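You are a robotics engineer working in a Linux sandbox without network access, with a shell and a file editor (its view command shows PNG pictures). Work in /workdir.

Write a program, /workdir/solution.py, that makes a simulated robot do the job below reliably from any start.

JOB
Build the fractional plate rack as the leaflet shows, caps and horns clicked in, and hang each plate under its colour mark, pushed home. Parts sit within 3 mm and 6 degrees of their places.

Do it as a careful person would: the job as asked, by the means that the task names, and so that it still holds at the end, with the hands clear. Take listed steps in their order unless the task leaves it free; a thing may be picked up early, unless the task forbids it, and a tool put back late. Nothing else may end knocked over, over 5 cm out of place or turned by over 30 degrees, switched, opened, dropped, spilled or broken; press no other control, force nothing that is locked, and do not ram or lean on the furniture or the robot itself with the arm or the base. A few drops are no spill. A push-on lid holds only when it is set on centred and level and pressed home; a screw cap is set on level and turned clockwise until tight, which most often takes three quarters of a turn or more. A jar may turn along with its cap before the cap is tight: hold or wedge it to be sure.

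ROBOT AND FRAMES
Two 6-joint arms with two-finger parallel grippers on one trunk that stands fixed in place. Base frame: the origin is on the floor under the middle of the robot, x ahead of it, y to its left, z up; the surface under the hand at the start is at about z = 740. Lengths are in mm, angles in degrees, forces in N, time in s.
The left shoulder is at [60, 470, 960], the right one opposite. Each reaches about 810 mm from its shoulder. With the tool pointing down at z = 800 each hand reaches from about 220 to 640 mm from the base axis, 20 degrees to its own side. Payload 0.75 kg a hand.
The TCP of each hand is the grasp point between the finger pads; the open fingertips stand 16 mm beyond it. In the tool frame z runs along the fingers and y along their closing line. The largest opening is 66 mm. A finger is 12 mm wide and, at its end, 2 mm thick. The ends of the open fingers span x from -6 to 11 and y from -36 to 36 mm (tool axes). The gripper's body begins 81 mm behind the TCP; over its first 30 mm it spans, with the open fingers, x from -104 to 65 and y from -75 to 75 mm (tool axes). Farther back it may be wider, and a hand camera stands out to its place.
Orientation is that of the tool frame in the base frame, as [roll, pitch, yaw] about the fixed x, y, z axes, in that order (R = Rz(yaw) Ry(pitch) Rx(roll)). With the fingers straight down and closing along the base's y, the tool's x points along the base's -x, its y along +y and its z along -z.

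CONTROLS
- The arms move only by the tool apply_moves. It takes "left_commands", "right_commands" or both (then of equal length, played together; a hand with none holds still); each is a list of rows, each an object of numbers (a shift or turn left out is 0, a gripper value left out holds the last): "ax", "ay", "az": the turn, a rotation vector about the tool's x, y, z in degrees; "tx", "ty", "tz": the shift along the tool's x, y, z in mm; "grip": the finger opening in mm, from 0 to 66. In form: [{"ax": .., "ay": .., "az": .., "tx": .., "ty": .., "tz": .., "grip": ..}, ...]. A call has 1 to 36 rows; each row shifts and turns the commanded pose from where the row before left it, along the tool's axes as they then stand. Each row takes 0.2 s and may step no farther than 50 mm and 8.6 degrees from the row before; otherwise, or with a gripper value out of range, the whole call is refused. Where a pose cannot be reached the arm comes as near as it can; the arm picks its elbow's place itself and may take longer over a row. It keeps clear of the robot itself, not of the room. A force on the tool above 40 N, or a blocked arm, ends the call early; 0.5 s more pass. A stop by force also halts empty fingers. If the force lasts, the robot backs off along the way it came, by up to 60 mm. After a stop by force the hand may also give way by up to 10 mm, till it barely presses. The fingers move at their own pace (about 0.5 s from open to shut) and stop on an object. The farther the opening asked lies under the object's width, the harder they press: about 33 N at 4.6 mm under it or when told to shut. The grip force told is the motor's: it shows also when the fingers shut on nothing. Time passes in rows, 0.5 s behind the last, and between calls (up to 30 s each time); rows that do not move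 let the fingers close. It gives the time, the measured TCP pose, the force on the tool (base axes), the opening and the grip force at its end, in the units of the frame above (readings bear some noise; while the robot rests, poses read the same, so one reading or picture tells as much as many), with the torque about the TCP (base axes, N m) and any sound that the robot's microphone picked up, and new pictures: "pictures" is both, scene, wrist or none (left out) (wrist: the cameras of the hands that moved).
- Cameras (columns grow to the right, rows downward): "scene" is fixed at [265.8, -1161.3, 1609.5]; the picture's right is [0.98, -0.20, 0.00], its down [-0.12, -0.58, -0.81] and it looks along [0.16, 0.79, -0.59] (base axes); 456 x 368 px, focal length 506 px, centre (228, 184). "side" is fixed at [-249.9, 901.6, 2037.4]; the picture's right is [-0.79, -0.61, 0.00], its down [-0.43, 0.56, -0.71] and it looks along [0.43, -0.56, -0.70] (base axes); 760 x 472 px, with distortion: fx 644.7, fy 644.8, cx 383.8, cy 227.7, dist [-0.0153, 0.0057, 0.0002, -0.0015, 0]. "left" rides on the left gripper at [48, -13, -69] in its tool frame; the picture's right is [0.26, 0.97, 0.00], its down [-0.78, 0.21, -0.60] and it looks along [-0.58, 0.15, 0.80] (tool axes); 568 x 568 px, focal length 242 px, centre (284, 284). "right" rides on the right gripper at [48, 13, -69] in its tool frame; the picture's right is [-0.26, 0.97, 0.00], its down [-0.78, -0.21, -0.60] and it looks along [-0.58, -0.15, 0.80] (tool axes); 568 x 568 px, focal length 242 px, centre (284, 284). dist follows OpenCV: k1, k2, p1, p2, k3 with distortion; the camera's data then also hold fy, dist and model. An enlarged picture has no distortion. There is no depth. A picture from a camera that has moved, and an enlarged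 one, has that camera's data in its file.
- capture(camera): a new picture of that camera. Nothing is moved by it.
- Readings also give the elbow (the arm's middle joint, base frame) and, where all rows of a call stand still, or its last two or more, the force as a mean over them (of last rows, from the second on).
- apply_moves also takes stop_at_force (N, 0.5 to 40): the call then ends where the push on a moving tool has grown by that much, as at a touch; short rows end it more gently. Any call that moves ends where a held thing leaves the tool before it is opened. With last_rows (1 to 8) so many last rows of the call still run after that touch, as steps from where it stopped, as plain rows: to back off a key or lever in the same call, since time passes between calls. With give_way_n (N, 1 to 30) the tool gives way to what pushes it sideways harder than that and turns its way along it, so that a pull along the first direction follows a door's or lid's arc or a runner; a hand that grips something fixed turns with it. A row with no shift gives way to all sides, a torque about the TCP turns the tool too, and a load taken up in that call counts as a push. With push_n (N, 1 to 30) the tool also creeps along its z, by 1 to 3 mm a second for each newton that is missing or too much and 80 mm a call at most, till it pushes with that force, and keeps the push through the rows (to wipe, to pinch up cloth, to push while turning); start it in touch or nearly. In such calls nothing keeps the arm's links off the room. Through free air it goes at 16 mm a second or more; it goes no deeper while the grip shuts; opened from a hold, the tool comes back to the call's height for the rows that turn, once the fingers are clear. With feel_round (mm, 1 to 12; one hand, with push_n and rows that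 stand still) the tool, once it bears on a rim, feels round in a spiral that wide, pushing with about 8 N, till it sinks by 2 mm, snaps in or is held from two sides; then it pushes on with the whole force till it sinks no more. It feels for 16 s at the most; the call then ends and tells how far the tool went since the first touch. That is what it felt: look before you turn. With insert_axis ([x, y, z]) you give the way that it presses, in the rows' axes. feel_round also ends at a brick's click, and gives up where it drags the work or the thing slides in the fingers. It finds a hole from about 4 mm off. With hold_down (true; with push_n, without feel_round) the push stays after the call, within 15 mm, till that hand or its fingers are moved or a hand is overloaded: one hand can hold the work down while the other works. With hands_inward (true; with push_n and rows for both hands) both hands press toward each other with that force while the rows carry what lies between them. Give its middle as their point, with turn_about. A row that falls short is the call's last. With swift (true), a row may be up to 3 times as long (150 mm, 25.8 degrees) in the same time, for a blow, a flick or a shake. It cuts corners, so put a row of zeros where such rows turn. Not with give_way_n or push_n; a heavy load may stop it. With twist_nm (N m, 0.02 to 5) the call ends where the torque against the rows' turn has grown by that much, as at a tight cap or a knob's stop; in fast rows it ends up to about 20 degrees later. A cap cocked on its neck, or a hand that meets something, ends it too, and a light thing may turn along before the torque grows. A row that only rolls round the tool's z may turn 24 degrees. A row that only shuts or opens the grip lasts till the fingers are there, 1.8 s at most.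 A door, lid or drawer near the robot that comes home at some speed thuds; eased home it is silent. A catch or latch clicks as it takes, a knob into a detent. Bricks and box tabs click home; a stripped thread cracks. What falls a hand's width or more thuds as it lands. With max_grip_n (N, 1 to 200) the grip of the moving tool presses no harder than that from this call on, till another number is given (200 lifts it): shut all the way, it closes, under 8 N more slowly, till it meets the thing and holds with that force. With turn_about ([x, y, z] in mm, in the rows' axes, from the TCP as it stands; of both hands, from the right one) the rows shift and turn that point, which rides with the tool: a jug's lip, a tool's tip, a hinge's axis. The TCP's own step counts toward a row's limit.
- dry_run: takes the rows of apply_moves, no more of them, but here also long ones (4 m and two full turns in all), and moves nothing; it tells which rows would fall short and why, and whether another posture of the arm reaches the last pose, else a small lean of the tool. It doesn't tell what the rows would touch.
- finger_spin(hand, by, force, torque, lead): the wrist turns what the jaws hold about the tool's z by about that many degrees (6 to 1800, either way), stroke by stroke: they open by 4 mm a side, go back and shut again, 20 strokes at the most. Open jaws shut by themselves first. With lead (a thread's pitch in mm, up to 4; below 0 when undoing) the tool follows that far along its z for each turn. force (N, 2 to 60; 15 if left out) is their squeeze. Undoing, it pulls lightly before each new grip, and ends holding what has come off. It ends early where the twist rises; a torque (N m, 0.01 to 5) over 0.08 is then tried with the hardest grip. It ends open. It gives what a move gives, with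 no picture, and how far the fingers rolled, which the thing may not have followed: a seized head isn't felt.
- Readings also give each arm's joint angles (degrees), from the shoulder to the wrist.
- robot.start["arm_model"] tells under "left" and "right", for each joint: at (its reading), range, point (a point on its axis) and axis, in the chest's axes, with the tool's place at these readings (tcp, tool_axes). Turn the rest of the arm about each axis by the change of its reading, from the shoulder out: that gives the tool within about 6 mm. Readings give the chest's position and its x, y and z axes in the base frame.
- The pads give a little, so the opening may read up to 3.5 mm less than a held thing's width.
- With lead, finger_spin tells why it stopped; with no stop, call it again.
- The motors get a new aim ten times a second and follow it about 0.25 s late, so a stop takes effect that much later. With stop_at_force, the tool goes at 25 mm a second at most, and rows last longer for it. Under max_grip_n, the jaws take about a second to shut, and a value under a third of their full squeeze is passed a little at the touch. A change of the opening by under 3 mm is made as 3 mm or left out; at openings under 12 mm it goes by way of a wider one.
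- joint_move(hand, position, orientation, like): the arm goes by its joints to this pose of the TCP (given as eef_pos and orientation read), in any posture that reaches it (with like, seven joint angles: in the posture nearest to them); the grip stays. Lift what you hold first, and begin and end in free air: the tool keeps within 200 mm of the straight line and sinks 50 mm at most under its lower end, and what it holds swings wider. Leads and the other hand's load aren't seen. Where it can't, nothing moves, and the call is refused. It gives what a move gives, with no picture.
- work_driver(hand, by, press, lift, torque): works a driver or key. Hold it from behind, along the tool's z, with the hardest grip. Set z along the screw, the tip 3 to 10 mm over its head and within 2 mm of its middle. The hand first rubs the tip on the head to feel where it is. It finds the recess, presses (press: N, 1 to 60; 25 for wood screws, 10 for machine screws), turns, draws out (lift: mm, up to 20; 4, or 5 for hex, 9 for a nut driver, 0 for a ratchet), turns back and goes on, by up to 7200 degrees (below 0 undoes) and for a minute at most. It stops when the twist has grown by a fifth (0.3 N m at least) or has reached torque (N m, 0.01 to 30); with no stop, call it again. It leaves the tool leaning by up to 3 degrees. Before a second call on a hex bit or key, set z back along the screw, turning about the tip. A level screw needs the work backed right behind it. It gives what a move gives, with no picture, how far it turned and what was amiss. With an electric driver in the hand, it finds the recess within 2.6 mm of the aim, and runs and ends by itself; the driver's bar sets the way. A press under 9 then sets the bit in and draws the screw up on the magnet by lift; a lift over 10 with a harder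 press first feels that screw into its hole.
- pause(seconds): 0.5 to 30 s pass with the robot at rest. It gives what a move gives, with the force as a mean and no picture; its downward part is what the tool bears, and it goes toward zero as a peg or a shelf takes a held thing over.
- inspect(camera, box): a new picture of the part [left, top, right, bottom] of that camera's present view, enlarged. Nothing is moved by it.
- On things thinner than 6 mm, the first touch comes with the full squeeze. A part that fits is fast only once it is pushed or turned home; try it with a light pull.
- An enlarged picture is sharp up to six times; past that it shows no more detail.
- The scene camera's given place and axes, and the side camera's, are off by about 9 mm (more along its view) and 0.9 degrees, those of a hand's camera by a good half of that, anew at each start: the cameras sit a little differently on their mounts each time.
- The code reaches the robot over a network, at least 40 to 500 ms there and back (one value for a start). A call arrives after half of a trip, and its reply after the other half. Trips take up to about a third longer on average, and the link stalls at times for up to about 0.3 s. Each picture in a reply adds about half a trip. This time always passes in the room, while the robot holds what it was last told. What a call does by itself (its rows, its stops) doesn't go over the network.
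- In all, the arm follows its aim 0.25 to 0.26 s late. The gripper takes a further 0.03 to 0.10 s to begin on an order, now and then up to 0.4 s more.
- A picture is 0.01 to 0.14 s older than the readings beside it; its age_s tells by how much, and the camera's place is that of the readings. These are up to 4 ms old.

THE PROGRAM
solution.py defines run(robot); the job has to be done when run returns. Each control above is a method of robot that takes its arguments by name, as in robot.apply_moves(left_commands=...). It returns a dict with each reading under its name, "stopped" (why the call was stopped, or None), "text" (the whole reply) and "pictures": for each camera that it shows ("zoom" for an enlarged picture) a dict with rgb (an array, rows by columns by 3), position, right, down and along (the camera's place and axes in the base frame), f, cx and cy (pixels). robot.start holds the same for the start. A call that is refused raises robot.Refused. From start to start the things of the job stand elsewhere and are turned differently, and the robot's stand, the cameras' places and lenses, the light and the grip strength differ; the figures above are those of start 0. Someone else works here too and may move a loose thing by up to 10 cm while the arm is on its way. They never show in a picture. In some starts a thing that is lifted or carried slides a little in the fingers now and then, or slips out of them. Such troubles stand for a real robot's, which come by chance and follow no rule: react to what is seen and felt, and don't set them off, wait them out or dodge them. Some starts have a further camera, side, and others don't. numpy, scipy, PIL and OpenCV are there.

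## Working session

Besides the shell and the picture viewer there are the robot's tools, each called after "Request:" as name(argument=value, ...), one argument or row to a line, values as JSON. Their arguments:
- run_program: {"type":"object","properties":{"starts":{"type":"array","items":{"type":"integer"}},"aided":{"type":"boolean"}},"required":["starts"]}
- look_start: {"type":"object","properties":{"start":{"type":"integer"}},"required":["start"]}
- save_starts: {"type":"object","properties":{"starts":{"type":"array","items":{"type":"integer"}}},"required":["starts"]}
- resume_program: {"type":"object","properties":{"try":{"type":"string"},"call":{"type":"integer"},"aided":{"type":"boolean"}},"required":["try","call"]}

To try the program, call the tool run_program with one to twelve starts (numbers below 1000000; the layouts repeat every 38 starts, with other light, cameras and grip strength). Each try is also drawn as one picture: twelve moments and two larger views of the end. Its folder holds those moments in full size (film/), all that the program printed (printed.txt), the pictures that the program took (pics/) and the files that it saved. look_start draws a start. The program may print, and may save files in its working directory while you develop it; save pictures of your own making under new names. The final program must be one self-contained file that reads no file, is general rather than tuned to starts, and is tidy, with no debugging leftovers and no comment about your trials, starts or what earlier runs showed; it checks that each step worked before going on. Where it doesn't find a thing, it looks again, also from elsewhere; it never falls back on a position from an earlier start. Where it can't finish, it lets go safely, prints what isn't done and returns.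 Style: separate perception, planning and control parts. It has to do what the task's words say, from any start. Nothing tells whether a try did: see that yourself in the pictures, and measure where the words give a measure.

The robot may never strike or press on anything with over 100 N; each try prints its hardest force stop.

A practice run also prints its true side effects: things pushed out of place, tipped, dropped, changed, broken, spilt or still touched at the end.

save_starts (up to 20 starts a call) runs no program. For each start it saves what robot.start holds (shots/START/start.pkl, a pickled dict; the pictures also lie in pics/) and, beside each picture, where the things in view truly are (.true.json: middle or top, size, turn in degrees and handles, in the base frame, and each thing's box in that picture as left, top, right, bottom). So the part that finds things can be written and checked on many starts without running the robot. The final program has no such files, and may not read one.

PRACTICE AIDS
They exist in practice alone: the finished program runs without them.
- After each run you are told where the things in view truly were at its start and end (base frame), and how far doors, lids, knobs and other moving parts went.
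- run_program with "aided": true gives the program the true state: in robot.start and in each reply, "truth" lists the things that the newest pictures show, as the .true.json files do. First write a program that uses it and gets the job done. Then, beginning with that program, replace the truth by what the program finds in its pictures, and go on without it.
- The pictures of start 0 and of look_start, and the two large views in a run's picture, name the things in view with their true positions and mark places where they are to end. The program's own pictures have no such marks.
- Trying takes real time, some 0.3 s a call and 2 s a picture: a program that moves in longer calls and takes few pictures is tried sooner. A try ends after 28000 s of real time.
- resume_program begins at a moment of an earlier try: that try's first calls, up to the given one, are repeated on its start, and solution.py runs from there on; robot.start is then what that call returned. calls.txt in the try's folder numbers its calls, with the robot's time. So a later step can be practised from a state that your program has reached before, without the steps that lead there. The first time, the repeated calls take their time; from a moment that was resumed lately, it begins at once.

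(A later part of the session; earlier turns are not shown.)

```bash
cd /workdir; cat parts/60_planning.py
```

```text
# ======================================================================================
# Planning: grasps, presses, lookouts and routes that are within reach and touch nothing else
# ======================================================================================

APPROACH_PLAY, RELEASE_PLAY, STANDOFF = 18.0, 8.0, 40.0

# `tool`: in the part's frame.  `cost` counts where the part is to be seated, `passing` where it is only passed on.
# `shut`: the grasp that this one becomes if the closing fingers swing the part round.
# `shallow`: the fingers get so little of the part that they go on till they touch what it lies on.
Grasp = namedtuple('Grasp', 'tool width depth cost passing shut shallow', defaults=[None, False])
Place = namedtuple('Place', 'pose way_in taking sides seat', defaults=[False, tuple(SHOULDERS), True])
Transfer = namedtuple('Transfer', 'cost arm grasp tools')
NO_TRANSFER = Transfer(np.inf, None, None, None)


def place_of(part):
    """Where a part is picked up.  The panel and the caps may lie far off, so they are drawn inward as they rise."""
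    inward = unit(min((shoulder - part.position for shoulder in SHOULDERS.values()), key=np.linalg.norm))
    slant = inward * {'panel': [0, 0.7, 0], 'cap': [0.5, 0.5, 0]}.get(part.kind, 0)
    return Place(part.pose, -LIFTS[part.kind] * (EZ + slant), taking=True, seat=False)


def pointing(tip, along, across):
    """The tool's pose with its fingertips at a point, given its z and roughly its y."""
    along = unit(along)
    across = unit(across - (across @ along) * along)
    axes = np.c_[np.cross(across, along), across, along]
    return pose(tip - axes @ TIP, axes)


def leaning(*turns):
    """Straight down, turned by some degrees about each of some axes in turn."""
    along = -EZ
    for axis, degrees in turns:
        along = rot(axis * degrees * DEG) @ along
    return along


def panel_grasps():
    """The panel is put in by a pinch on its top; one that has fallen over is picked up by a hole and its end."""
    for y, lean, skew, s in product((-30, -15, 0, 15, 30), range(-50, 51, 10), range(0, -21, -5), SIDES):
        tool, shut = (pointing([0, y, PANEL_HEIGHT - 20], leaning((EY, each), (EX, lean)), s * EX)
                      for each in (skew, max(skew, -5)))
        cost = (-skew / 7.5) ** 2.5
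        yield Grasp(tool, 12, 30, cost, cost, Grasp(shut, 12, 30, 0, 0))
    width = PANEL_HALF - HOLE_PITCH - HOLE_RADIUS + 0.5
    for face, end, lean, s in product(SIDES, SIDES, range(-20, 21, 10), SIDES):
        tip = [face * 0.5, end * (PANEL_HALF - width / 2), HOLE_HEIGHT]
        yield Grasp(pointing(tip, rot(lean * DEG * EY) @ (face * EX), s * EY), width, 12, np.inf, 10 + (lean / 15) ** 2)


def cap_grasps():
    """Only a pinch on its legs and from above can seat a cap; the others serve to turn it over."""
    leans = [*product(range(-50, 51, 5), range(-10, 11, 5)), *product((-160, -135, -110, -80, 80, 110, 135, 160), [0])]
    for (across, width), (lean, skew), s in product(((EX, 30.2), (EY, 21)), leans, SIDES):
        along = leaning((np.cross(across, EZ), skew), (across, lean))
        seats = width > 30 and abs(lean) <= 50
        tip = -4 * EZ if seats else along - 3.5 * EZ if width > 30 else 2 * along - 2 * EZ
        yield Grasp(pointing(tip, along, s * across), width, 12 if seats else 20,
                    (lean / 40) ** 2 + (skew / 8) ** 2 if seats else np.inf, (skew / 8) ** 2 + (width < 30))


def horn_grasps():
    """A horn is pushed in best from behind its nose, and passed on best from near its peg."""
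    for x, lean, s in product((-12, -4, 4, 14), (-90, -60, -30, *range(0, 71, 10)), SIDES):
        along = leaning((EY, -lean))
        cost = ((70 - lean) / 30) ** 2 + abs(x + 8) / 50 if lean >= 0 else np.inf
        passing = (14 - x) / 5 + max(lean, 0) / 40
        yield Grasp(pointing(x * EX + 4 * along, along, s * EY), 2 * HORN_RADIUS, 32, cost, passing)


def ring_grasps(radius, bore, thickness, *_):
    """A ring is hung by a pinch on its faces; one that lies flat or leans on something is picked up by its wall."""
    deepest = bore + 2.5 + 0.2 * (radius - bore)
    for lean in (-40, -20, 0, 20, 40):
        tool = pointing((deepest + TIP_HALF * abs(np.sin(lean * DEG))) * EZ, leaning((EX, lean)), EX)
        cost = (lean / (2.5 * (radius - bore))) ** 2
        yield Grasp(tool, thickness, radius - deepest + 4, cost, cost)
    for (skew, lean), s in product(((-10, 0), (10, 0), *product([0], range(-60, 61, 15))), SIDES):
        tip = [thickness / 2 - 1.2 - TIP_HALF * abs(np.sin(lean * DEG)), 0, (radius + bore) / 2]
        yield Grasp(pointing(tip, rot(np.array([0, skew, lean]) * DEG) @ EX, s * EZ), radius - bore, thickness + 6,
                    np.inf, 3 + abs(skew) / 5 + (lean / 20) ** 2, shallow=True)


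def touches(spots, direction, straightness):
    """The (cost, pose) of the tool in which its shut fingertips press in a direction on some (cost, point) spots."""
    tools = []
    for lean, roll, spin in product(range(0, 81, 10), range(-60, 61, 15), range(0, 360, 45)):
        along = leaning((EY, -lean), (EX, roll))
        off_line = np.arccos(np.clip(along @ direction, -1, 1)) / DEG
        if off_line < 62:
            shape = pointing(np.zeros(3), along, rot(along * spin * DEG) @ np.cross(along, EX + 1e-3 * EZ))
            corners = apply(shape, np.r_[FINGER[:4], FINGER[:4] * np.array([1, -1, 1])])
            shape = shifted(shape, -np.average(corners, axis=0, weights=np.exp(2 * corners @ direction)))
            tools += [(cost + (off_line / straightness) ** 2, shifted(shape, point)) for cost, point in spots]
    return tools


def touches_along_horn(face):
    """The (cost, pose) of the tool in which its shut fingertips, just above a horn, press on a ring's face."""
    return [((roll / 25) ** 2 + ((lean - 40) / 15) ** 2, face @ pose(rotation=rot(roll * DEG * EX))
             @ pointing([-1, 0, HORN_RADIUS + 4.5], leaning((EY, -lean)), s * EX))
            for roll in range(-45, 46, 15) for lean in (30, 35, 40, 45) for s in SIDES]


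def turns_of(kind):
    """The turns that leave a part looking the same."""
    flips = [np.eye(3)] if kind in ('panel', 'horn') else [np.eye(3), rot(np.pi * EZ)]
    spins = range(0, 360, 10) if kind in ROUND else [0]
    return [pose(rotation=flip @ rot(spin * DEG * EX)) for flip in flips for spin in spins]


GRASPS = {'panel': list(panel_grasps()), 'cap': list(cap_grasps()), 'horn': list(horn_grasps()),
          **{kind: list(ring_grasps(*ring)) for kind, ring in RINGS.items()}}
TURNS = {kind: turns_of(kind) for kind in SOLIDS}
FINGER_SKIN = np.vstack([finger_solids(FINGER, 0, False)[1].skin(5), finger_solids(CARRIAGE, 0, False)[1].skin(10)])
BODY_SKIN = np.vstack([solid.skin(12) for solid in HAND_BODY])
CAMERA_SKIN = block([-11, -11, -22], [11, 11, 1], GRIPPER_GREY).skin(8)


def most_alike(kind, goal, near):
    """Of the poses that look like the goal, the one that is turned least from another."""
    goal = max((goal @ turn for turn in TURNS[kind]), key=lambda alike: np.trace(alike[:3, :3].T @ near[:3, :3]))
    return goal @ pose(rotation=rot(EX * rotvec(inverse(goal) @ near)[0])) if kind in ROUND else goal


def pinched(kind, grasp, hold):
    """A part's pose in the tool's frame, shifted to where the shut fingers must have it."""
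    slid = hold @ inverse(most_alike(kind, inverse(grasp.tool), hold))
    return shifted(hold, ((TIP - apply(slid, TIP)) @ slid[:3, 1]) * slid[:3, 1])


def has_slid(kind, hold, before):
    """Whether a part lies in the hand far from where it lay before."""
    way = difference(hold, most_alike(kind, before, hold))
    return np.linalg.norm(way[:3]) > 8 or np.linalg.norm(way[3:]) > 12 * DEG


def approach(grasp, tool):
    return [backed(tool, back) for back in (0, grasp.depth, grasp.depth + STANDOFF)]


def pivoting(kind, where, tool):
    """The cost of the torque with which a part's weight turns it between the fingertips."""
    lever = apply(where, SOLIDS[kind][0].centre) - apply(tool, TIP)
    return (np.cross(lever, WEIGHTS[kind] * EZ) @ tool[:3, 1] / 70) ** 2


def hand_cloud(arm, opening, load=None):
    """Points on the hand, and on a load given as (kind, hold), with the room that each should have."""
    finger = FINGER_SKIN + EY * opening / 2
    points = np.vstack([finger, finger * [1, -1, 1], BODY_SKIN, apply(arm.mount, CAMERA_SKIN)])
    margins = np.clip(2.5 + 0.1 * (TIP[2] - points[:, 2]), 0, 8)
    if load:
        skin = apply(load[1], SKINS[load[0]])
        points, margins = np.r_[points, skin], np.r_[margins, np.full(len(skin), 4.0)]
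    return points, margins


class Obstacles:
    """Some bodies, and the table or another floor."""

    def __init__(self, bodies, floor=TABLE_Z):
        self.floor = floor
        self.solids = [(inverse(body.pose), solid) for body in bodies for solid in body.solids]
        corners = [apply(body.pose, solid.corners) for body in bodies for solid in body.solids]
        self.low, self.high = np.array([c.min(0) for c in corners]), np.array([c.max(0) for c in corners])

    def room(self, tool, cloud, scale=1.0):
        """The least share of its margin that any point of a cloud keeps; 1 if all keep all of it."""
        points, margins = apply(tool, cloud[0]), scale * cloud[1]
        share = min(((points[:, 2] - self.floor) / margins).min(), 1.0)
        low, high = points - margins[:, None], points + margins[:, None]
        for k in np.nonzero(((self.low < high.max(0)) & (self.high > low.min(0))).all(1))[0]:
            near = ((self.low[k] < high) & (self.high[k] > low)).all(1)
            if near.any():
                frame, solid = self.solids[k]
                share = min(share, (-solid.depth(apply(frame, points[near])) / margins[near]).min())
        return share

    def crowding(self, tools, cloud, scale=1.0):
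        """The cost of the tightest of some poses of a cloud."""
        share = 1.0
        for tool in tools:
            share = min(share, self.room(tool, cloud, scale))
            if share < 0.3:
                return np.inf
        return 12 * (1 - share) ** 2


def strain(arm, *tools):
    """The cost of the worst of some poses of the tool; infinite beyond reach or near a joint's limit.

    Poses like those in which the arm has had a mishap cost more.
    """
    worst = 0.0
    for tool in tools:
        q = arm.calibration.joints(tool) if tool[2, 2] < 0.2 else None
        if q is None:
            return np.inf
        wrist = tool[:3, 3] - WRIST_TO_TCP * tool[:3, 2]
        if np.hypot(*(wrist - SHOULDERS[arm.side])[:2]) < 170 or wrist[2] < 1130 - 1.4 * wrist[0]:
            return np.inf
        if min(wrist[0], tool[0, 3]) < 330 and meets_trunk(arm.side, q):
            return np.inf
        waist, shoulder, elbow, roll, pitch, spin = q / DEG
        if not (abs(waist) < 100 and -90 < shoulder < 68.5 and 24 < elbow < 155 and abs(roll) < 140
                and 14 < pitch < 110 and abs(spin) < 160):
            return np.inf
        mishaps = sum(np.exp(-np.sum((difference(tool, other) / sigmas(50, 20)) ** 2)) for other in arm.mishaps)
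        nearness = np.maximum([(shoulder - 64) / 3, (65 - elbow) / 20, (35 - pitch) / 12], 0)
        worst = max(worst, nearness @ nearness + (roll / 90) ** 2 + (spin / 130) ** 4 + 4 * mishaps)
    return worst


def arm_spheres(arm, q, bare):
    """Spheres that hold an arm, and unless it is taken `bare`, its fingers and its load."""
    tool, elbow = arm.calibration.tool(q), elbow_of(arm.side, q)
    wrist = tool[:3, 3] - WRIST_TO_TCP * tool[:3, 2]
    spheres = [(*point, 45) for point in (*np.linspace(SHOULDERS[arm.side], elbow, 5), *np.linspace(elbow, wrist, 6))]
    spheres += [(*apply(tool, point), radius) for point, radius in (
        ((0, 0, -145), 50), ((-75, 0, -108), 40), ((50, 0, -80), 30), ((0, 0, -55), 38),
        *(((0, y, -92), 35) for y in (-45, 0, 45)))]
    if not bare:
        spheres += [(*apply(tool, point), 40) for point in ((0, 0, -5), (0, -35, -55), (0, 35, -55))]
        if arm.held:
            spheres += [(*point, 15) for point in apply(tool @ arm.hold, SKINS[arm.held.kind][::8])]
    return np.array(spheres)


def arms_gap(arm, postures, other, q, bare=False):
    """The least distance between one arm in any of some postures and the other arm."""
    mine, theirs = np.vstack([arm_spheres(arm, posture, bare) for posture in postures]), arm_spheres(other, q, bare)
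    return (np.linalg.norm(mine[:, None, :3] - theirs[:, :3], axis=2) - mine[:, 3:] - theirs[:, 3]).min()


def closeness(arm, tools, other, q):
    """The cost of how near an arm comes, in some poses of its tool, to another that works at the same spot."""
    gap = arms_gap(arm, [arm.calibration.joints(tool) for tool in tools], other, q, bare=True)
    return np.inf if gap < 20 else (max(60 - gap, 0) / 25) ** 2


def price(option):
    """The cost of an option, which comes first in it."""
    return option[0]


def cheapest(options, extra_cost, limit=np.inf):
    """The (cost, option) that is cheapest once a further cost, dearer to work out, is added."""
    best = (np.inf, None)
    for cost, option in sorted(options, key=price):
        if cost >= min(best[0], limit):
            break
        best = min(best, (cost + extra_cost(option), option), key=price)
    return best


class Planner:
    ARMS_GAP = 35.0

    def __init__(self, scene, arms):
        self.scene, self.arms = scene, arms

    def transfer(self, part, places, holds=None):
        """The best of some (arm, grasp) holds for a part at each of some Places, with the tool's poses there."""
        rest = self.scene.obstacles(part)
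        others, around = Obstacles(rest), [Obstacles(rest + [part.at(place.pose)]) for place in places]

        def options(arm, grasp, place):
            for turn in TURNS[part.kind]:
                tool = place.pose @ turn @ (grasp.shut if grasp.shut and not place.taking else grasp).tool
                cost = strain(arm, tool, shifted(tool, -place.way_in), backed(tool, grasp.depth + STANDOFF))
                outward = max(tool[1, 2] * np.sign(SHOULDERS[arm.side][1]), 0)
                yield cost + pivoting(part.kind, place.pose, tool) + (outward / 0.3) ** 2, tool

        def crowding(arm, grasp, place, obstacles, tool):
            ways_in = [shifted(tool, -share * place.way_in) for share in (0, 0.5, 1)]
            opening = min(grasp.width + (APPROACH_PLAY if place.taking else RELEASE_PLAY), 66)
            return (obstacles.crowding(approach(grasp, tool), hand_cloud(arm, opening))
                    + others.crowding(ways_in, hand_cloud(arm, grasp.width)))

        ways = []
        for arm, grasp in holds or product(self.arms.values(), GRASPS[part.kind]):
            cost = grasp.cost if places[-1].seat else grasp.passing
            if cost < np.inf and all(arm.side in place.sides for place in places):
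                choices = [list(options(arm, grasp, place)) for place in places]
                ways.append((cost + sum(min(cost for cost, _ in each) for each in choices), cost, arm, grasp, choices))
        best = NO_TRANSFER
        for bound, cost, arm, grasp, choices in sorted(ways, key=price):
            if bound >= best.cost:
                break
            tools = []
            for place, each, obstacles in zip(places, choices, around):
                extra, tool = cheapest(each, partial(crowding, arm, grasp, place, obstacles), best.cost - cost)
                cost, tools = cost + extra, tools + [tool]
                if cost >= best.cost:
                    break
            else:
                best = Transfer(cost, arm, grasp, tools)
        return best

    def picking(self, parts, place):
        """Which of some parts to pick up, and how, so that it can be brought to a Place or else be passed on."""
        def direct(part):
            return self.transfer(part, [place_of(part), place])

        def relayed(part):
            plan = self.transfer(part, [place_of(part)])
            if part.kind != 'cap' or not plan.arm:
                return plan
            return self.stopover(part, place, lambda stop: self.transfer(part, [place_of(part), stop]))[1]

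        for way in (direct, relayed):
            plan, part = min(((way(part), part) for part in parts), key=lambda pair: pair[0].cost)
            if plan.arm:
                return part, plan
        raise Trouble(f'the {parts[0].kind} is out of reach')

    def placing(self, arm, place):
        """How an arm can bring its load to a Place, as it lies in the hand or else as it nearly lies there."""
        lying = arm.grasp._replace(tool=inverse(arm.hold))
        plan = self.transfer(arm.held, [place], [(arm, lying)])
        if plan.arm or has_slid(arm.held.kind, arm.hold, inverse(arm.grasp.tool)):
            return plan
        return self.transfer(arm.held, [place], [(arm, arm.grasp)])

    def _takings(self, giver, taker, place):
        """The (cost, grasp, pose in the giver's frame) in which one hand can take the other's load on to a Place.

        The panel may also be taken just to be handed back.
        """
        part, hand = giver.held, Obstacles([giver.hand.at(np.eye(4))], floor=-np.inf)
        for grasp in GRASPS[part.kind]:
            handed_back = part.kind == 'panel' and grasp.cost == np.inf
            onward = 10 + grasp.passing if handed_back else self.transfer(part, [place], [(taker, grasp)]).cost
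            shut, wide = (hand_cloud(taker, min(grasp.width + play, 66)) for play in (0, APPROACH_PLAY))
            for tool in (giver.hold @ turn @ grasp.tool for turn in TURNS[part.kind]):
                if onward < np.inf and (tool[2, 2] < 0.3 or np.linalg.norm(tool[:3, 3]) > 200):
                    yield (onward + hand.crowding([tool], shut, 2) + hand.crowding(approach(grasp, tool), wide, 2.5),
                           grasp, tool)

    def handover(self, giver, taker, place):
        """The tool's pose in which one arm can offer its load, and how the other takes it from there to a Place."""
        part, toward = giver.held, np.sign(SHOULDERS[taker.side][1])
        takings = sorted(self._takings(giver, taker, place), key=price)[:120]
        around, options = Obstacles(self.scene.obstacles(part)), []
        for lean, yaw, spin in product((0, 25, 50, 75), (0, 30) if part.kind in ROUND else (60, 90), range(0, 360, 30)):
            along = leaning((EX, toward * lean), (EZ, -toward * yaw))
            offer = pointing(np.zeros(3), along, rot(along * spin * DEG) @ np.cross(along, EY + 1e-3 * EX))
            offer = shifted(offer, [370, 0, TABLE_Z + 210] - apply(offer @ giver.hold, part.solids[0].centre))
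            giving = strain(giver, offer, backed(offer, 70)) + pivoting(part.kind, offer @ giver.hold, offer)
            for cost, grasp, tool in takings * int(giving < np.inf):
                tools = approach(grasp, offer @ tool)
                cost += giving + strain(taker, *tools[::2]) + pivoting(part.kind, offer @ giver.hold, tools[0])
                options.append((cost, (offer, grasp, tools)))

        def hindrance(option):
            offer, _, tools = option
            return (closeness(taker, tools, giver, giver.calibration.joints(offer))
                    + around.crowding(tools, hand_cloud(taker, 66), 4))

        cost, best = cheapest(options, hindrance)
        if best is None:
            raise Trouble(f'the {part.kind} cannot be passed to the other hand')
        return best[0], Transfer(cost, taker, best[1], best[2][:1])

    def stops(self, part):
        """The free Places on the table where a part can be put down."""
        around, skin = Obstacles(self.scene.obstacles(part)), SKINS[part.kind]
        for x, y, rest in product((340, 300), (-60, 0, 60), resting_poses(part.kind)[::3]):
            where = on_table(x, y, 0) @ rest
            if around.room(shifted(where, 21 * EZ), (skin, np.full(len(skin), 20.0))) == 1:
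                yield Place(where, -LIFTS[part.kind] * EZ, seat=False)

    def stopover(self, part, place, bringing):
        """A Place on the table from which a part can be taken anew to another, and the plan that brings it there.

        A part that has to be turned far may need a second stop on the same spot.
        """
        stops = list(self.stops(part))
        options = sorted(((plan.cost, (stop, plan)) for stop, plan in zip(stops, map(bringing, stops))), key=price)

        def onward(stop, goal):
            return self.transfer(part, [place_of(part.at(stop.pose)), goal]).cost

        def by_second_stop(option):
            seconds = [stop for stop in stops if np.allclose(stop.pose[:2, 3], option[0].pose[:2, 3])]
            return cheapest([(onward(option[0], stop), stop) for stop in seconds], lambda stop: onward(stop, place))[0]

        return (cheapest(options, lambda option: onward(option[0], place))[1]
                or cheapest(options[:8], by_second_stop)[1] or (None, NO_TRANSFER))

    def press(self, body, where, tools, way_in, busy=None):
        """The cost, the arm and the best of some (cost, pose) of the tool to press a body to where it belongs.

        A `busy` arm stays where it is.
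        """
        direction, arms = unit(way_in), [arm for arm in self.arms.values() if arm is not busy]
        obstacles = Obstacles(self.scene.obstacles(body) + ([busy.hand] if busy else []))
        pressed = Obstacles([body.at(where)])
        options = [(cost + strain(arm, tool, shifted(tool, -way_in)), (arm, tool))
                   for (cost, tool), arm in product(tools, arms)]

        def crowding(option):
            arm, tool = option
            tools, cloud = [shifted(tool, -share * way_in) for share in (0.05, 0.5, 1)], hand_cloud(arm, 0)
            cost = closeness(arm, tools, busy, busy.q) if busy else 0
            return cost if cost == np.inf else (cost + obstacles.crowding(tools, cloud)
                                                + pressed.crowding([shifted(tool, -3.5 * direction)], cloud))

        return cheapest(options, crowding)

    def lookout(self, arm, points, busy, postures, distances):
        """The joint angles from which an arm's camera sees some points past the busy arm in its postures."""
        middle, obstacles = points.mean(0), Obstacles(self.scene.obstacles())
        cloud, sideways = hand_cloud(arm, 66), np.sign(SHOULDERS[arm.side][1])
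        gaze = unit(arm.eye[:3, 2] + EZ)
        tools = []
        for far, turn, rise, roll in product(distances, (0, 20, 40, 60), (15, 30, 45), (-90, -45, 0, 45, 90)):
            away = rot(-sideways * turn * DEG * EZ) @ rot(rise * DEG * EY) @ -EX
            upright = pointing(np.zeros(3), -away, np.cross(-away, -EZ))[:3, :3]
            axes = rot(roll * DEG * away) @ upright @ rot(np.cross(gaze, EZ))
            tools.append((0.5, pose(middle + far * away - axes @ arm.eye[:3, 3], axes)))

        def cost(tool):
            away = (tool @ arm.eye)[:3, 3] - middle
            far = np.linalg.norm(away)
            return (strain(arm, tool) + (max(far - distances[0], 0) / 110) ** 2 + (max(distances[0] - far, 0) / 40) ** 2
                    + (np.arccos(-away[0] / far) / (55 * DEG)) ** 4)

        def hindrance(tool):
            q, camera = arm.calibration.joints(tool), tool @ arm.eye
            local = apply(inverse(camera), points)
            if (abs(local[:, :2]) > local[:, 2:]).any() or arms_gap(busy, postures, arm, q) < self.ARMS_GAP + 15:
                return np.inf
            if min(arms_gap(busy, postures[:1], arm, way) for way in sampled([arm.q, q], 15 * DEG)) < self.ARMS_GAP:
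                return np.inf
            hands = [Body('hand', hand_solids(66), tool), busy.hand.at(busy.calibration.tool(postures[-1]))]
            sight = points - camera[:3, 3]
            hidden = cast(hands, camera[:3, 3], unit(sight))[0] < np.linalg.norm(sight, axis=1)
            return 8 * hidden.mean() + (np.inf if obstacles.room(tool, cloud, 4) < 1 else 0)

        tool = cheapest([(move + cost(tool), tool) for move, tool in [(0, arm.tool), *tools]], hindrance)[1]
        return None if tool is None else arm.calibration.joints(tool)

    def route(self, arm, goal, grip=None, busy=None):
        """The corners of a free joint path to a posture: straight there, or by way of a raised arm."""
        obstacles = Obstacles(self.scene.obstacles(arm.held) + ([busy.hand] if busy else []))
        cloud = hand_cloud(arm, min(arm.opening, 66 if grip is None else grip), arm.held and (arm.held.kind, arm.hold))
        ends = np.array([apply(arm.calibration.tool(q), TIP) for q in (arm.q, goal)])

        def room(corners):
            share = min(arms_gap(arm, sampled(corners), busy, busy.q, bare=True) / 25, 1.0) if busy else 1.0
            for tool in map(arm.calibration.tool, sampled(corners)):
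                from_ends = np.linalg.norm(ends - apply(tool, TIP), axis=1)
                if from_ends[0] > 8 or np.linalg.norm(difference(tool, arm.tool)[3:]) > 4 * DEG:
                    share = min(share, obstacles.room(tool, cloud, np.clip(0.3 + from_ends.min() / 20, 0, 3.5)))
                if share < 0:
                    break
            return share

        def lifts(q):
            tool = arm.calibration.tool(q)
            inward = unit((SHOULDERS[arm.side] - tool[:3, 3]) * [1, 1, 0])
            shifts = [height * (EZ + share * inward) for height, share in ((40, 0.4), (90, 0.4), (100, 0), (170, 0.3))]
            shifts += [-120 * tool[:3, 2], 60 * EZ + 130 * inward]
            ways = [(np.linalg.norm(shift) + 30 * strain(arm, shifted(tool, shift)), shifted(tool, shift))
                    for shift in shifts]
            return [(0, q), (250, q - 20 * DEG * np.eye(6)[1])] + [
                (cost, arm.calibration.joints(way)) for cost, way in ways if cost < np.inf]

        routes = [(up + down, [arm.q, first, last, goal])
                  for (up, first), (down, last) in product(lifts(arm.q), lifts(goal))]
        best = (0.0, None)
        for _, corners in sorted(routes, key=price):
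            if (share := room(corners)) > best[0]:
                best = (share, corners)
            if best[0] == 1:
                break
        if best[0] < 0.4:
            raise Trouble(f'there is no free way for the {arm.side} arm')
        return best[1]
```

```bash
cd /workdir; cat dev/debug.py; cat dev/build.py; cat dev/lg; cat dev/sm
```

```text
# ---------------- development only ----------------
import pickle, base64, sys, io, time, traceback, types
np.set_printoptions(precision=1, suppress=True, linewidth=250)
class D: sabotage={}; dump=True; fits=[]; calls=0; n=0; t=0; worker=None; truth=[]; robot=None; stop=None; state=None; save=True
_out=open('log.txt','a');_print=print
def print(*a): _print(*a,file=_out,flush=True)
def log(*a): print(f'[{D.calls} {D.t:.0f}s]',*a)
def dd(x): return np.asarray(x)*[1,1,1,57.3,57.3,57.3]
class Spy:
    class Refused(Exception): pass
    def __init__(s,r): s.r=r;s.start=r.start
    def __getattr__(s,n):
        if n.startswith('__') or n=='r': raise AttributeError(n)
        f=getattr(s.r,n)
        def g(**k):
            rep=f(**k);D.calls+=1;D.t=rep.get('time_s',D.t)
            if rep.get('truth'): D.truth=rep['truth']
            if n=='apply_moves':
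                extra=[l for l in rep['text'].split('\n') if not l.startswith(('left_','right_','chest','time_s','right joints','left joints','truth','stops so far'))]
                if extra: log('   TEXT',' | '.join(extra)[:400])
            return rep
        return g
    def __getstate__(s): return {}
def kit(p):
    return inverse(D.worker.scene.fixtures[1].pose)@p
def truth_of(part):
    if not D.truth or D.worker.scene is None: return ''
    y0=min((-120,-70,-20,30),key=lambda y:abs(y-D.worker.scene.fixtures[1].pose[1,3]));c=apply(kit(part.pose),[0,0,50] if part.kind=='panel' else [0,0,-3.5] if part.kind=='cap' else [0,0,0])
    L=[t for t in D.truth if part.kind in t['name'] and part.kind!='leaflet']
    if not L: return ''
    t=min(L,key=lambda t:np.linalg.norm(np.array(t['centre'])-[490,y0,740]-c));return f"err {c-(np.array(t['centre'])-[490,y0,740])} yaw {t.get('yaw')} tilt {t.get('tilt')}"
def shot(fit,name):
    if not D.save: return
    ims=[]
    for e in fit.edges:
        im=np.ascontiguousarray((255*(e.picture.rgb[:,:,::-1]/255.)**.75).astype(np.uint8))
        for p,k in zip(e.pixels,e.agreement()): cv2.circle(im,(int((p[0]-.5)*16),int((p[1]-.5)*16)),14,(0,255,0) if k>.4 else (0,0,255),-1,cv2.LINE_AA,4)
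        if im.shape[0]==im.shape[1]: im=im[::-1,::-1]
        ims.append(cv2.resize(im,(im.shape[1]*568//im.shape[0],568)))
    cv2.imwrite(f'd{D.calls:03d}_{name}.jpg',np.hstack(ims))
def wrap(cls,name,after=None,before=None):
    f=getattr(cls,name)
    def g(s,*a,**k):
        b=before(s,*a,**k) if before else None
        r=f(s,*a,**k)
        if after: after(s,r,b,*a,**k)
        return r
    setattr(cls,name,g)
_fi=Fit.__init__
def _init(s,*a,**k): _fi(s,*a,**k);s.bodies=[b.at(b.pose) for b in s.bodies];D.fit=s;D.fits=D.fits[-40:]+[s]
Fit.__init__=_init
def a_bear(s,r,b,name,view,*a):
    f=D.fit;log(f'   bear {name} q{f.quality:.2f}/{f.support:.0f} {dd(f.twist)}'+('' if r else ' BAD'))
    if not r: shot(f,'bear')
wrap(Sight,'_take_bearings',a_bear)
def a_meas(s,r,b,part,views,*a,**k):
    f=D.fit;P=kit(f.pose);log(f'   meas {part.kind} q{f.quality:.2f}/{f.support:.0f} d{dd(f.twist)} sd{np.sqrt(np.diag(f.covariance))[:3]} at {P[:3,3]} {"ax" if part.kind in ROUND else "r"}{P[:3,0].round(2).tolist() if part.kind in ROUND else rotvec(P)/DEG}',truth_of(part.at(f.pose)),'' if r else 'BAD');shot(f,part.kind)
    arm=D.worker.holder(part)
    if arm and part.kind in RINGS: log('   tip radii',np.linalg.norm(apply(inverse(part.pose)@arm.tool,np.array(FINGER[:2]))[:,1:],axis=1))
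    if D.dump: pickle.dump((part,views,a,k,s.scene,D.truth),open(f'view{D.calls:03d}.pkl','wb'))
    if D.save and not r: pickle.dump((part,views,a,k,s.scene),open(f'bad{D.calls:03d}.pkl','wb'))
def a_loc(s,r,b,part,guesses,views,*a,**k):
    fits=D.fits[-len(guesses):];D.fit=r
    if 1<len(guesses)<10: log('   guesses',*[f'{f.score-.5*f.support:.0f}@{kit(f.pose)[0,3]:.1f},{kit(f.pose)[2,3]:.0f}' for f in fits[:9]])
    a_meas(s,r.good,b,part,views,*a,**k)
wrap(Sight,'_match',a_loc)
wrap(Sight,'find_eye',lambda s,r,b,arm:log('eye',arm.side,round(float(max(f.quality for f in D.fits[-9:])),2),dd(difference(arm.eye,arm.mount))))
wrap(Sight,'find_kit',lambda s,r,b:log('kit',r and (s.scene.base.pose[:3,3],rotvec(s.scene.base.pose)/DEG)))
def all_truth(kind):
    y0=min((-120,-70,-20,30),key=lambda y:abs(y-D.worker.scene.frame[1,3]))
    return [((np.array(t['centre'])-[490,y0,740]).astype(int).tolist(),t.get('yaw'),t.get('tilt')) for t in D.truth if kind in t['name']]
def b_search(s,part,*a):
    log('search for',part.kind,all_truth(part.kind))
_ov=Sight.overview
def overview(s):
    views=_ov(s)
    if D.calls>30: pickle.dump((D.searched,views,s.scene,D.truth),open(f'search{D.calls:03d}.pkl','wb'))
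    return views
Sight.overview=overview
wrap(Sight,'search',None,lambda s,part,*a:setattr(D,'searched',part));D.searched=None
wrap(Sight,'search',lambda s,r,b,part,*a,**k:log('search',part.kind,[(round(float(f.quality),2),round(f.support),kit(f.pose)[:3,3].round().astype(int).tolist()) for f in r]),b_search)
def a_follow(s,r,b,*legs,touching=False,**k):
    path=legs[-1]
    e=difference(s.tool,s.calibration.tool(path[-1]));log(f'  {s.side[0]} {"touch" if touching else "move"} {np.linalg.norm(s.tool[:3,3]-b):.0f} err {dd(e)} dq{((s.q-path[-1])/DEG*100).round().astype(int)} F{s.force} g{s.opening}')
wrap(Arm,'follow',a_follow,lambda s,*a,**k:s.tool[:3,3])
wrap(Arm,'grip',lambda s,r,b,o:log(f'  {s.side[0]} grip {o} -> {s.opening} {s.reply[s.side+"_grasp_force"]}N'))
_call=Arm._call
def call(s,rows,**k):
    T=s.tool;r=_call(s,rows,**k)
    if D.push is not None: log(f'  {s.side[0]} push {D.push:.0f} moved {dd(difference(s.tool,T))} F{s.force} g{s.opening}');D.push=None
    return r
Arm._call=call;D.push=None
wrap(Arm,'exert',None,lambda s,p,*f:setattr(D,'push',np.linalg.norm(f,axis=1).max()))
def show_plan(what,t):
    if t.arm: log(f' {what} {t.cost:.1f} {t.arm.side} w{t.grasp.width}',*[f'q{(t.arm.calibration.joints(T)/DEG).round().astype(int)} z{T[:3,2]}' for T in t.tools])
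    else: log(what,'none')
wrap(Worker,'grasp',None,lambda s,part,plan:show_plan('grasp '+part.kind,plan))
wrap(Worker,'carry',None,lambda s,plan,place:show_plan('carry',plan))
wrap(Worker,'_touch',None,lambda s,r,w:log(' touch plan',r[0].side,apply(kit(r[1]),TIP),r[1][:3,2],r[1][:3,0],'q',(r[0].calibration.joints(r[1])/DEG).round().astype(int)))
_so=slide_of
def slide_of(*a,**k): D.slide=r=_so(*a,**k);return r
def a_rack(s,r,b):
    P=kit(s.scene.base.pose);log(f' rack q{D.slide[2]:.2f} sure {D.slide[1]:.1f} d{dd(D.slide[0])} at',P[:3,3],rotvec(P)/DEG,'' if r else 'BAD')
wrap(Sight,'follow_rack',a_rack)
wrap(ClickStep,'push_again',None,lambda s:log('=== PUSH AGAIN',s.name))
wrap(Job,'review',None,lambda s,st:log('=== REVIEW',len(st)))
_play=Arm._play
def play(s,path,grip=None,**k):
    if s.held and D.drop is not None and not s.twin.held and grip is None:
        if s.held is not D.dropping[0] or s is not D.dropping[1]: D.dropping=(s.held,s,forward(s.side,s.q)[:3,3])
        far=np.array([np.linalg.norm(forward(s.side,q)[:3,3]-D.dropping[2]) for q in path])
        if (far>D.drop).any() and not (D.late and D.first in (None,s)):
            at=int((far>D.drop).argmax());log('### DROP',s.held.kind,'after',round(far[at]),'row',at,'of',len(path));D.drop=None
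            rows=s.drive.moving(np.vstack([s.q,path[:at+1]]))+[{'grip':min(s.opening+5,66)},{},{},{},{},{'grip':0},{},{},{},{}]
            s._call(rows);raise Trouble('not dropped')
        D.first=D.first or s
    return _play(s,path,grip,**k)
Arm._play=play;D.drop=None;D.rng=None
_do=Job.do
def do(s,step,*a,**k):
    if D.rng is None: D.rng=np.random.default_rng(int(abs(s.worker.arms['left'].q.sum())*1e6))
    D.drop=D.rng.uniform(25,85) if D.rng.random()<D.sabotage.get(step.kind,0) and not step.part else None
    D.dropping=(None,None,None);D.first=None;D.late=step.kind=='horn' and len(step.place.sides)==1 and step.place.sides[0]=='left'
    _do(s,step,*a,**k)
Job.do=do
class Stop(BaseException): pass
def b_do(s,step,**k):
    k=s.steps.index(step);log('=== STEP',k,step.name)
    s.worker.link.start=None
    for a in s.worker.arms.values(): a.reply=None
    pickle.dump((D.calls,k,s),open(f'state{k:02d}.pkl','wb'))
    if D.stop is not None and k>=D.stop: raise Stop
wrap(Job,'do',None,b_do)
def _gs(s): return {k:v for k,v in s.__dict__.items() if k!='shades'}
Picture.__getstate__=_gs
_wi=Worker.__init__
def wi(s,r): D.worker=s;_wi(s,r)
Worker.__init__=wi
_mod=types.ModuleType('core');_mod.__dict__.update({k:v for k,v in globals().items() if not k.startswith('__')});sys.modules['core']=_mod
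for _k,_v in list(globals().items()):
    if isinstance(_v,type) and _v.__module__==globals().get('__name__'): _v.__module__='core'
_run=run
def run(robot):
    spy=Spy(robot);Spy.Refused=robot.Refused
    try:
        if robot.start['time_s']==0: return _run(spy)
        import zlib
        state=min(D.states,key=lambda e:abs(e[0]-robot.start['time_s']));D.stop=state[2]
        D.calls,k,rack=pickle.loads(zlib.decompress(base64.b64decode(state[1])));D.worker=w=rack.worker;w.link.robot=spy
        resume(rack,k)
    except Stop: log('stopped for practice')
    except Exception as e: traceback.print_exc(file=_out);_print('CRASH',repr(e)[:150],D.calls)
    finally: log('cpu',round(time.process_time()))
def resume(rack,k):
    for p in rack.worker.scene.parts: p.__dict__.setdefault('missed',[]);p.solids=SOLIDS[p.kind]
    for p in rack.steps: p.__dict__.setdefault('presses',0)
    try: rack.build()
    except Trouble as e: print('Stopped',e)
    rack.leave()
"""build.py final | dev [stop_step] [run:start:step:stop ...]"""
import sys,glob,base64,zlib,pickle
src=''.join(open(f).read() for f in sorted(glob.glob('/workdir/parts/[0-9]*.py')))
open('/workdir/core.py','w').write(src)
if sys.argv[1]!='final':
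    src+=open('/workdir/dev/debug.py').read()
    if len(sys.argv)>2: src+=f'D.stop={sys.argv[2]}\n'
    import os;src+=f'D.sabotage={os.environ.get("SAB","{}")}\n'
    states=[]
    for spec in sys.argv[3:]:
        run,start,step,stop=map(int,spec.split(':'));d=f'/workdir/runs/{run:03d}_start{start}'
        raw=open(f'{d}/state{step:02d}.pkl','rb').read()
        sys.path.insert(0,'/workdir');import core;core.Spy=type('Spy',(),{})
        call=pickle.loads(raw)[0];t=[float(l.split()[1]) for l in open(d+'/calls.txt') if l.split()[0]==str(call)][0]
        print(d[9:],'resume at call',call,t);states.append((t,base64.b64encode(zlib.compress(raw)),stop))
    src+=f'D.states={states!r}\n'
open('/workdir/solution.py','w').write(src)
#!/bin/bash
# lg run from_call to_call : compact log
d=$(ls -d /workdir/runs/$(printf %03d $1)_* | head -1); [ -n "$4" ] && d=/workdir/runs/$(printf %03d $1)_start$4
awk -v a=$2 -v b=$3 '{if(match($0,/^\[[0-9]+/)) n=substr($0,2,RLENGTH-1)+0; if(n>=a&&n<=b) print}' $d/log.txt | grep -v 'bear .*\]$' | grep -v 'TEXT stops so far' | grep -E '^(\[|core|[A-Za-z])' | grep -v '^Traceback' | sed -E 's/ +/ /g; s/\[ /[/g; s/ \]/]/g; s/ dq\[[^]]*\]//; s/\| stops so far.*//; s/ sd\[[^]]*\]//; s/^\[([0-9]+) [0-9]+s\]/\1/' | cut -c1-230
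#!/bin/bash
# sm RUN [start]: one line for each drop or trouble
dev/lg $1 0 9000 $2 | grep -E 'DROP|search [a-z]+ \[|^[a-zA-Z]|grasp|TEXT|REVIEW|AGAIN' | grep -vE 'heard: (thud|snap)$' | sed -E 's/ q\[.*//; s/ row [0-9]+ of [0-9]+//; s/^[a-z0-9 ]+: /!/; s/ has slipped from the fingers/ slip/; s/; the commanded.*//; s/grasp ([a-z]+) ([0-9.]+) ([lr])[a-z]+ w/g\3\2w/; s/search [a-z]+ /s/; s/, /,/g' | cut -c1-${3:-90} | tr '\n' ';' | sed 's/### /\n/g' | cut -c1-${4:-420}
echo
```

```bash
cd /workdir; ls runs/046_start251 runs/046_start251/film; ls runs/046_start251/pics | wc -l; head -c 1500 runs/046_start251/calls.txt; wc -l runs/046_start25[015]/calls.txt
```

```text
runs/046_start251:
calls.txt
film
film.png
pics
printed.txt
solution.py

runs/046_start251/film:
00_0s.png
01_35s.png
02_90s.png
03_142s.png
04_206s.png
05_321s.png
06_454s.png
07_693s.png
08_812s.png
09_950s.png
10_1172s.png
11_1349s.png
494
1 1.6 s apply_moves
2 1.8 s capture
3 2.0 s inspect
4 4.2 s apply_moves
5 4.3 s capture
6 4.6 s inspect
7 5.3 s capture
8 5.5 s capture
9 5.8 s capture
10 6.0 s capture
11 11.3 s capture
12 11.5 s capture
13 11.9 s capture
14 12.3 s capture
15 19.0 s capture
16 19.3 s capture
17 19.7 s capture
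18 20.1 s capture
19 22.7 s capture
20 22.9 s capture
21 23.3 s capture
22 23.7 s capture
23 24.5 s inspect
24 24.7 s inspect
25 27.0 s capture
26 27.2 s capture
27 27.6 s capture
28 28.0 s capture
29 28.7 s inspect
30 29.0 s inspect
31 35.3 s apply_moves
32 35.5 s capture
33 37.2 s apply_moves
34 37.4 s capture
35 39.1 s apply_moves
36 40.4 s apply_moves
37 42.0 s apply_moves
38 44.1 s apply_moves
39 47.8 s apply_moves
40 47.9 s capture
41 48.3 s inspect
42 50.5 s apply_moves
43 52.0 s apply_moves
44 53.5 s apply_moves
45 55.3 s apply_moves
46 57.1 s apply_moves
47 57.3 s capture
48 57.6 s inspect
49 59.3 s apply_moves
50 61.3 s apply_moves
51 61.5 s capture
52 61.8 s inspect
53 65.5 s apply_moves
54 66.5 s apply_moves
55 68.4 s apply_moves
56 68.5 s capture
57 68.9 s inspect
58 75.2 s apply_moves
59 75.4 s capture
60 77.0 s apply_moves
61 78.4 s apply_moves
62 78.5 s capture
63 79.9 s apply_moves
64 81.0 s apply_moves
65 82.7 s apply_moves
66 89.6 s apply_moves
67 93.1 s apply_moves
68 93.3 s capture
69 93.8 s inspect
70 97.2 s apply_moves
71 98.7 s apply_moves
72 100.5 s apply_moves
73 105.5 s apply_moves
74 105.6 s capture
75 106.1 s inspect
76 107.5 s apply_moves
77 107.7 s capture 1082 runs/046_start250/calls.txt
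  817 runs/046_start251/calls.txt
  354 runs/046_start255/calls.txt
 2253 total
```

```bash
cd /workdir; grep -h "stops so far" runs/04[0-5]_*/log.txt | sed 's/.*TEXT//' | cut -c1-420 | head -20; cat runs/046_start251/pics/$(ls runs/046_start251/pics | sed -n 20p | sed 's/png/json/'); ls runs/046_start251/pics | head -30
```

```text
{"position": [271.8, -248.4, 1086.4], "right": [0.2519, 0.9666, 0.0464], "down": [0.66, -0.2068, 0.7222], "along": [0.7078, -0.1513, -0.6901], "f": 242.0, "cx": 284.0, "cy": 284.0, "age_s": 0.054}000_left.json
000_left.png
000_right.json
000_right.png
000_scene.json
000_scene.png
000_side.json
000_side.png
002_left.json
002_left.png
003_zoom.json
003_zoom.png
005_right.json
005_right.png
006_zoom.json
006_zoom.png
007_scene.json
007_scene.png
008_right.json
008_right.png
009_left.json
009_left.png
010_side.json
010_side.png
011_scene.json
011_scene.png
012_right.json
012_right.png
013_left.json
013_left.png
```

View /workdir/runs/046_start251/film.png

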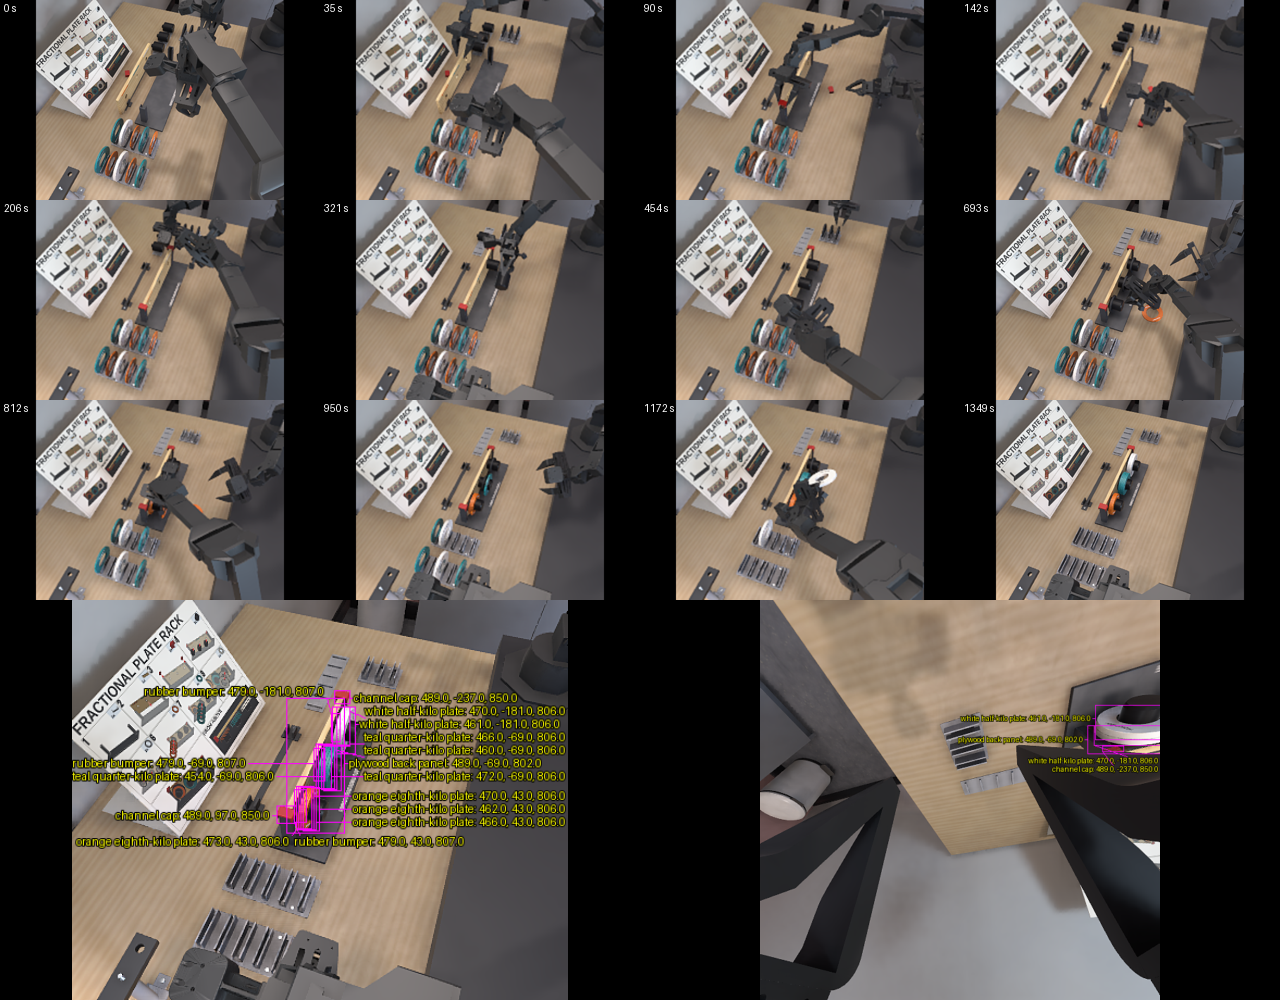

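```bash
cd /workdir; grep -h "stops so far" runs/*/log.txt | sed 's/.*TEXT//' | cut -c1-520 | tail -8; echo; grep -h "TEXT" runs/04[0-5]*/log.txt | grep -v "heard" | sed 's/.*TEXT//' | cut -c1-260 | sed -E 's/[0-9.]+/N/g' | sort | uniq -c | sort -rn | head -20
```

```text
      9  stopped in row N (left hand): the force on the tool passed its limit at N N (the readings are from after the stop); the commanded pose is now the measured one
      4  stopped in row N (left hand): the held thing left the tool; the commanded pose is now the measured one
      1  stopped in row N (right hand): the held thing left the tool; the commanded pose is now the measured one
```

```bash
cd /workdir; awk '$2>590 && $2<800 {printf "%s:%s:%s ", $1,$2,substr($4,1,3)}' runs/046_start251/calls.txt
```

```text
350:590.7:app 351:594.2:app 352:594.4:cap 353:594.8:ins 354:596.6:app 355:597.9:app 356:599.1:app 357:600.4:app 358:601.5:app 359:602.5:app 360:604.2:app 361:609.0:app 362:611.2:app 363:611.4:cap 364:613.0:app 365:615.6:app 366:617.1:app 367:618.5:app 368:619.4:app 369:620.9:app 370:624.6:app 371:624.8:cap 372:625.2:ins 373:627.4:app 374:627.5:cap 375:629.1:app 376:631.3:app 377:632.7:app 378:634.2:app 379:635.0:app 380:636.7:app 381:639.9:app 382:640.0:cap 383:640.5:ins 384:645.8:app 385:646.0:cap 386:647.9:app 387:648.0:cap 388:649.7:app 389:650.8:app 390:653.0:app 391:655.4:app 392:657.9:app 393:658.1:cap 394:658.5:ins 395:659.9:app 396:661.4:app 397:662.7:app 398:663.9:app 399:665.2:app 400:666.2:app 401:667.3:app 402:669.0:app 403:672.7:app 404:675.2:app 405:675.4:cap 406:676.9:app 407:679.7:app 408:681.2:app 409:682.0:app 410:683.7:app 411:688.2:app 412:688.3:cap 413:688.8:ins 414:690.2:cap 415:690.5:cap 416:691.2:ins 417:691.6:ins 418:693.2:cap 419:693.4:cap 420:693.8:cap 421:694.2:cap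 422:695.0:ins 423:695.3:ins 424:698.9:app 425:699.1:cap 426:700.9:app 427:701.1:cap 428:702.7:app 429:703.7:app 430:706.0:app 431:708.3:app 432:710.5:app 433:710.6:cap 434:711.0:ins 435:712.9:app 436:714.2:app 437:715.4:app 438:716.7:app 439:717.7:app 440:719.1:app 441:720.8:app 442:724.5:app 443:727.2:app 444:727.3:cap 445:728.9:app 446:731.5:app 447:732.9:app 448:734.4:app 449:735.2:app 450:736.9:app 451:740.0:app 452:740.2:cap 453:740.6:ins 454:745.5:app 455:745.7:cap 456:747.5:app 457:749.0:app 458:749.1:cap 459:750.9:app 460:751.9:app 461:754.2:app 462:757.4:app 463:761.0:app 464:761.1:cap 465:761.5:ins 466:763.5:app 467:765.0:app 468:766.2:app 469:767.5:app 470:768.8:app 471:769.8:app 472:770.9:app 473:772.5:app 474:776.2:app 475:778.7:app 476:778.9:cap 477:780.4:app 478:782.8:app 479:784.3:app 480:785.8:app 481:786.6:app 482:788.3:app 483:791.3:app 484:791.4:cap 485:791.8:ins 486:796.7:app 487:796.9:cap 488:798.7:app 489:798.8:cap 
```

```bash
cd /workdir; cat dev/mont.py; cd runs/046_start251/pics; ls | grep png | awk -F_ '$1>=383 && $1<=423' | tr '\n' ' '; cd /workdir; ./py dev/mont.py tmp/m.png 5 $(ls runs/046_start251/pics/*.png | awk -F'[/_]' '$5>=383 && $5<=423')
```

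```text
import sys,cv2,numpy as np
def mont(files,out,cols=2,rot=True,scale=1.0):
    ims=[]
    for f in files:
        im=cv2.imread(f) if isinstance(f,str) else f
        if rot and im.shape[0]==im.shape[1]: im=im[::-1,::-1]
        ims.append(im)
    H=max(i.shape[0] for i in ims);W=max(i.shape[1] for i in ims)
    rows=(len(ims)+cols-1)//cols
    o=np.zeros((rows*H,cols*W,3),np.uint8)
    for k,i in enumerate(ims): o[k//cols*H:k//cols*H+i.shape[0],k%cols*W:k%cols*W+i.shape[1]]=i
    if scale!=1: o=cv2.resize(o,None,fx=scale,fy=scale,interpolation=cv2.INTER_AREA if scale<1 else cv2.INTER_CUBIC)
    cv2.imwrite(out,o)
if __name__=='__main__':
    mont(sys.argv[3:],sys.argv[1],int(sys.argv[2]))
384_right.png 390_right.png 391_zoom.png 402_right.png 410_right.png 411_zoom.png 413_right.png 422_right.png 423_zoom.png 
```

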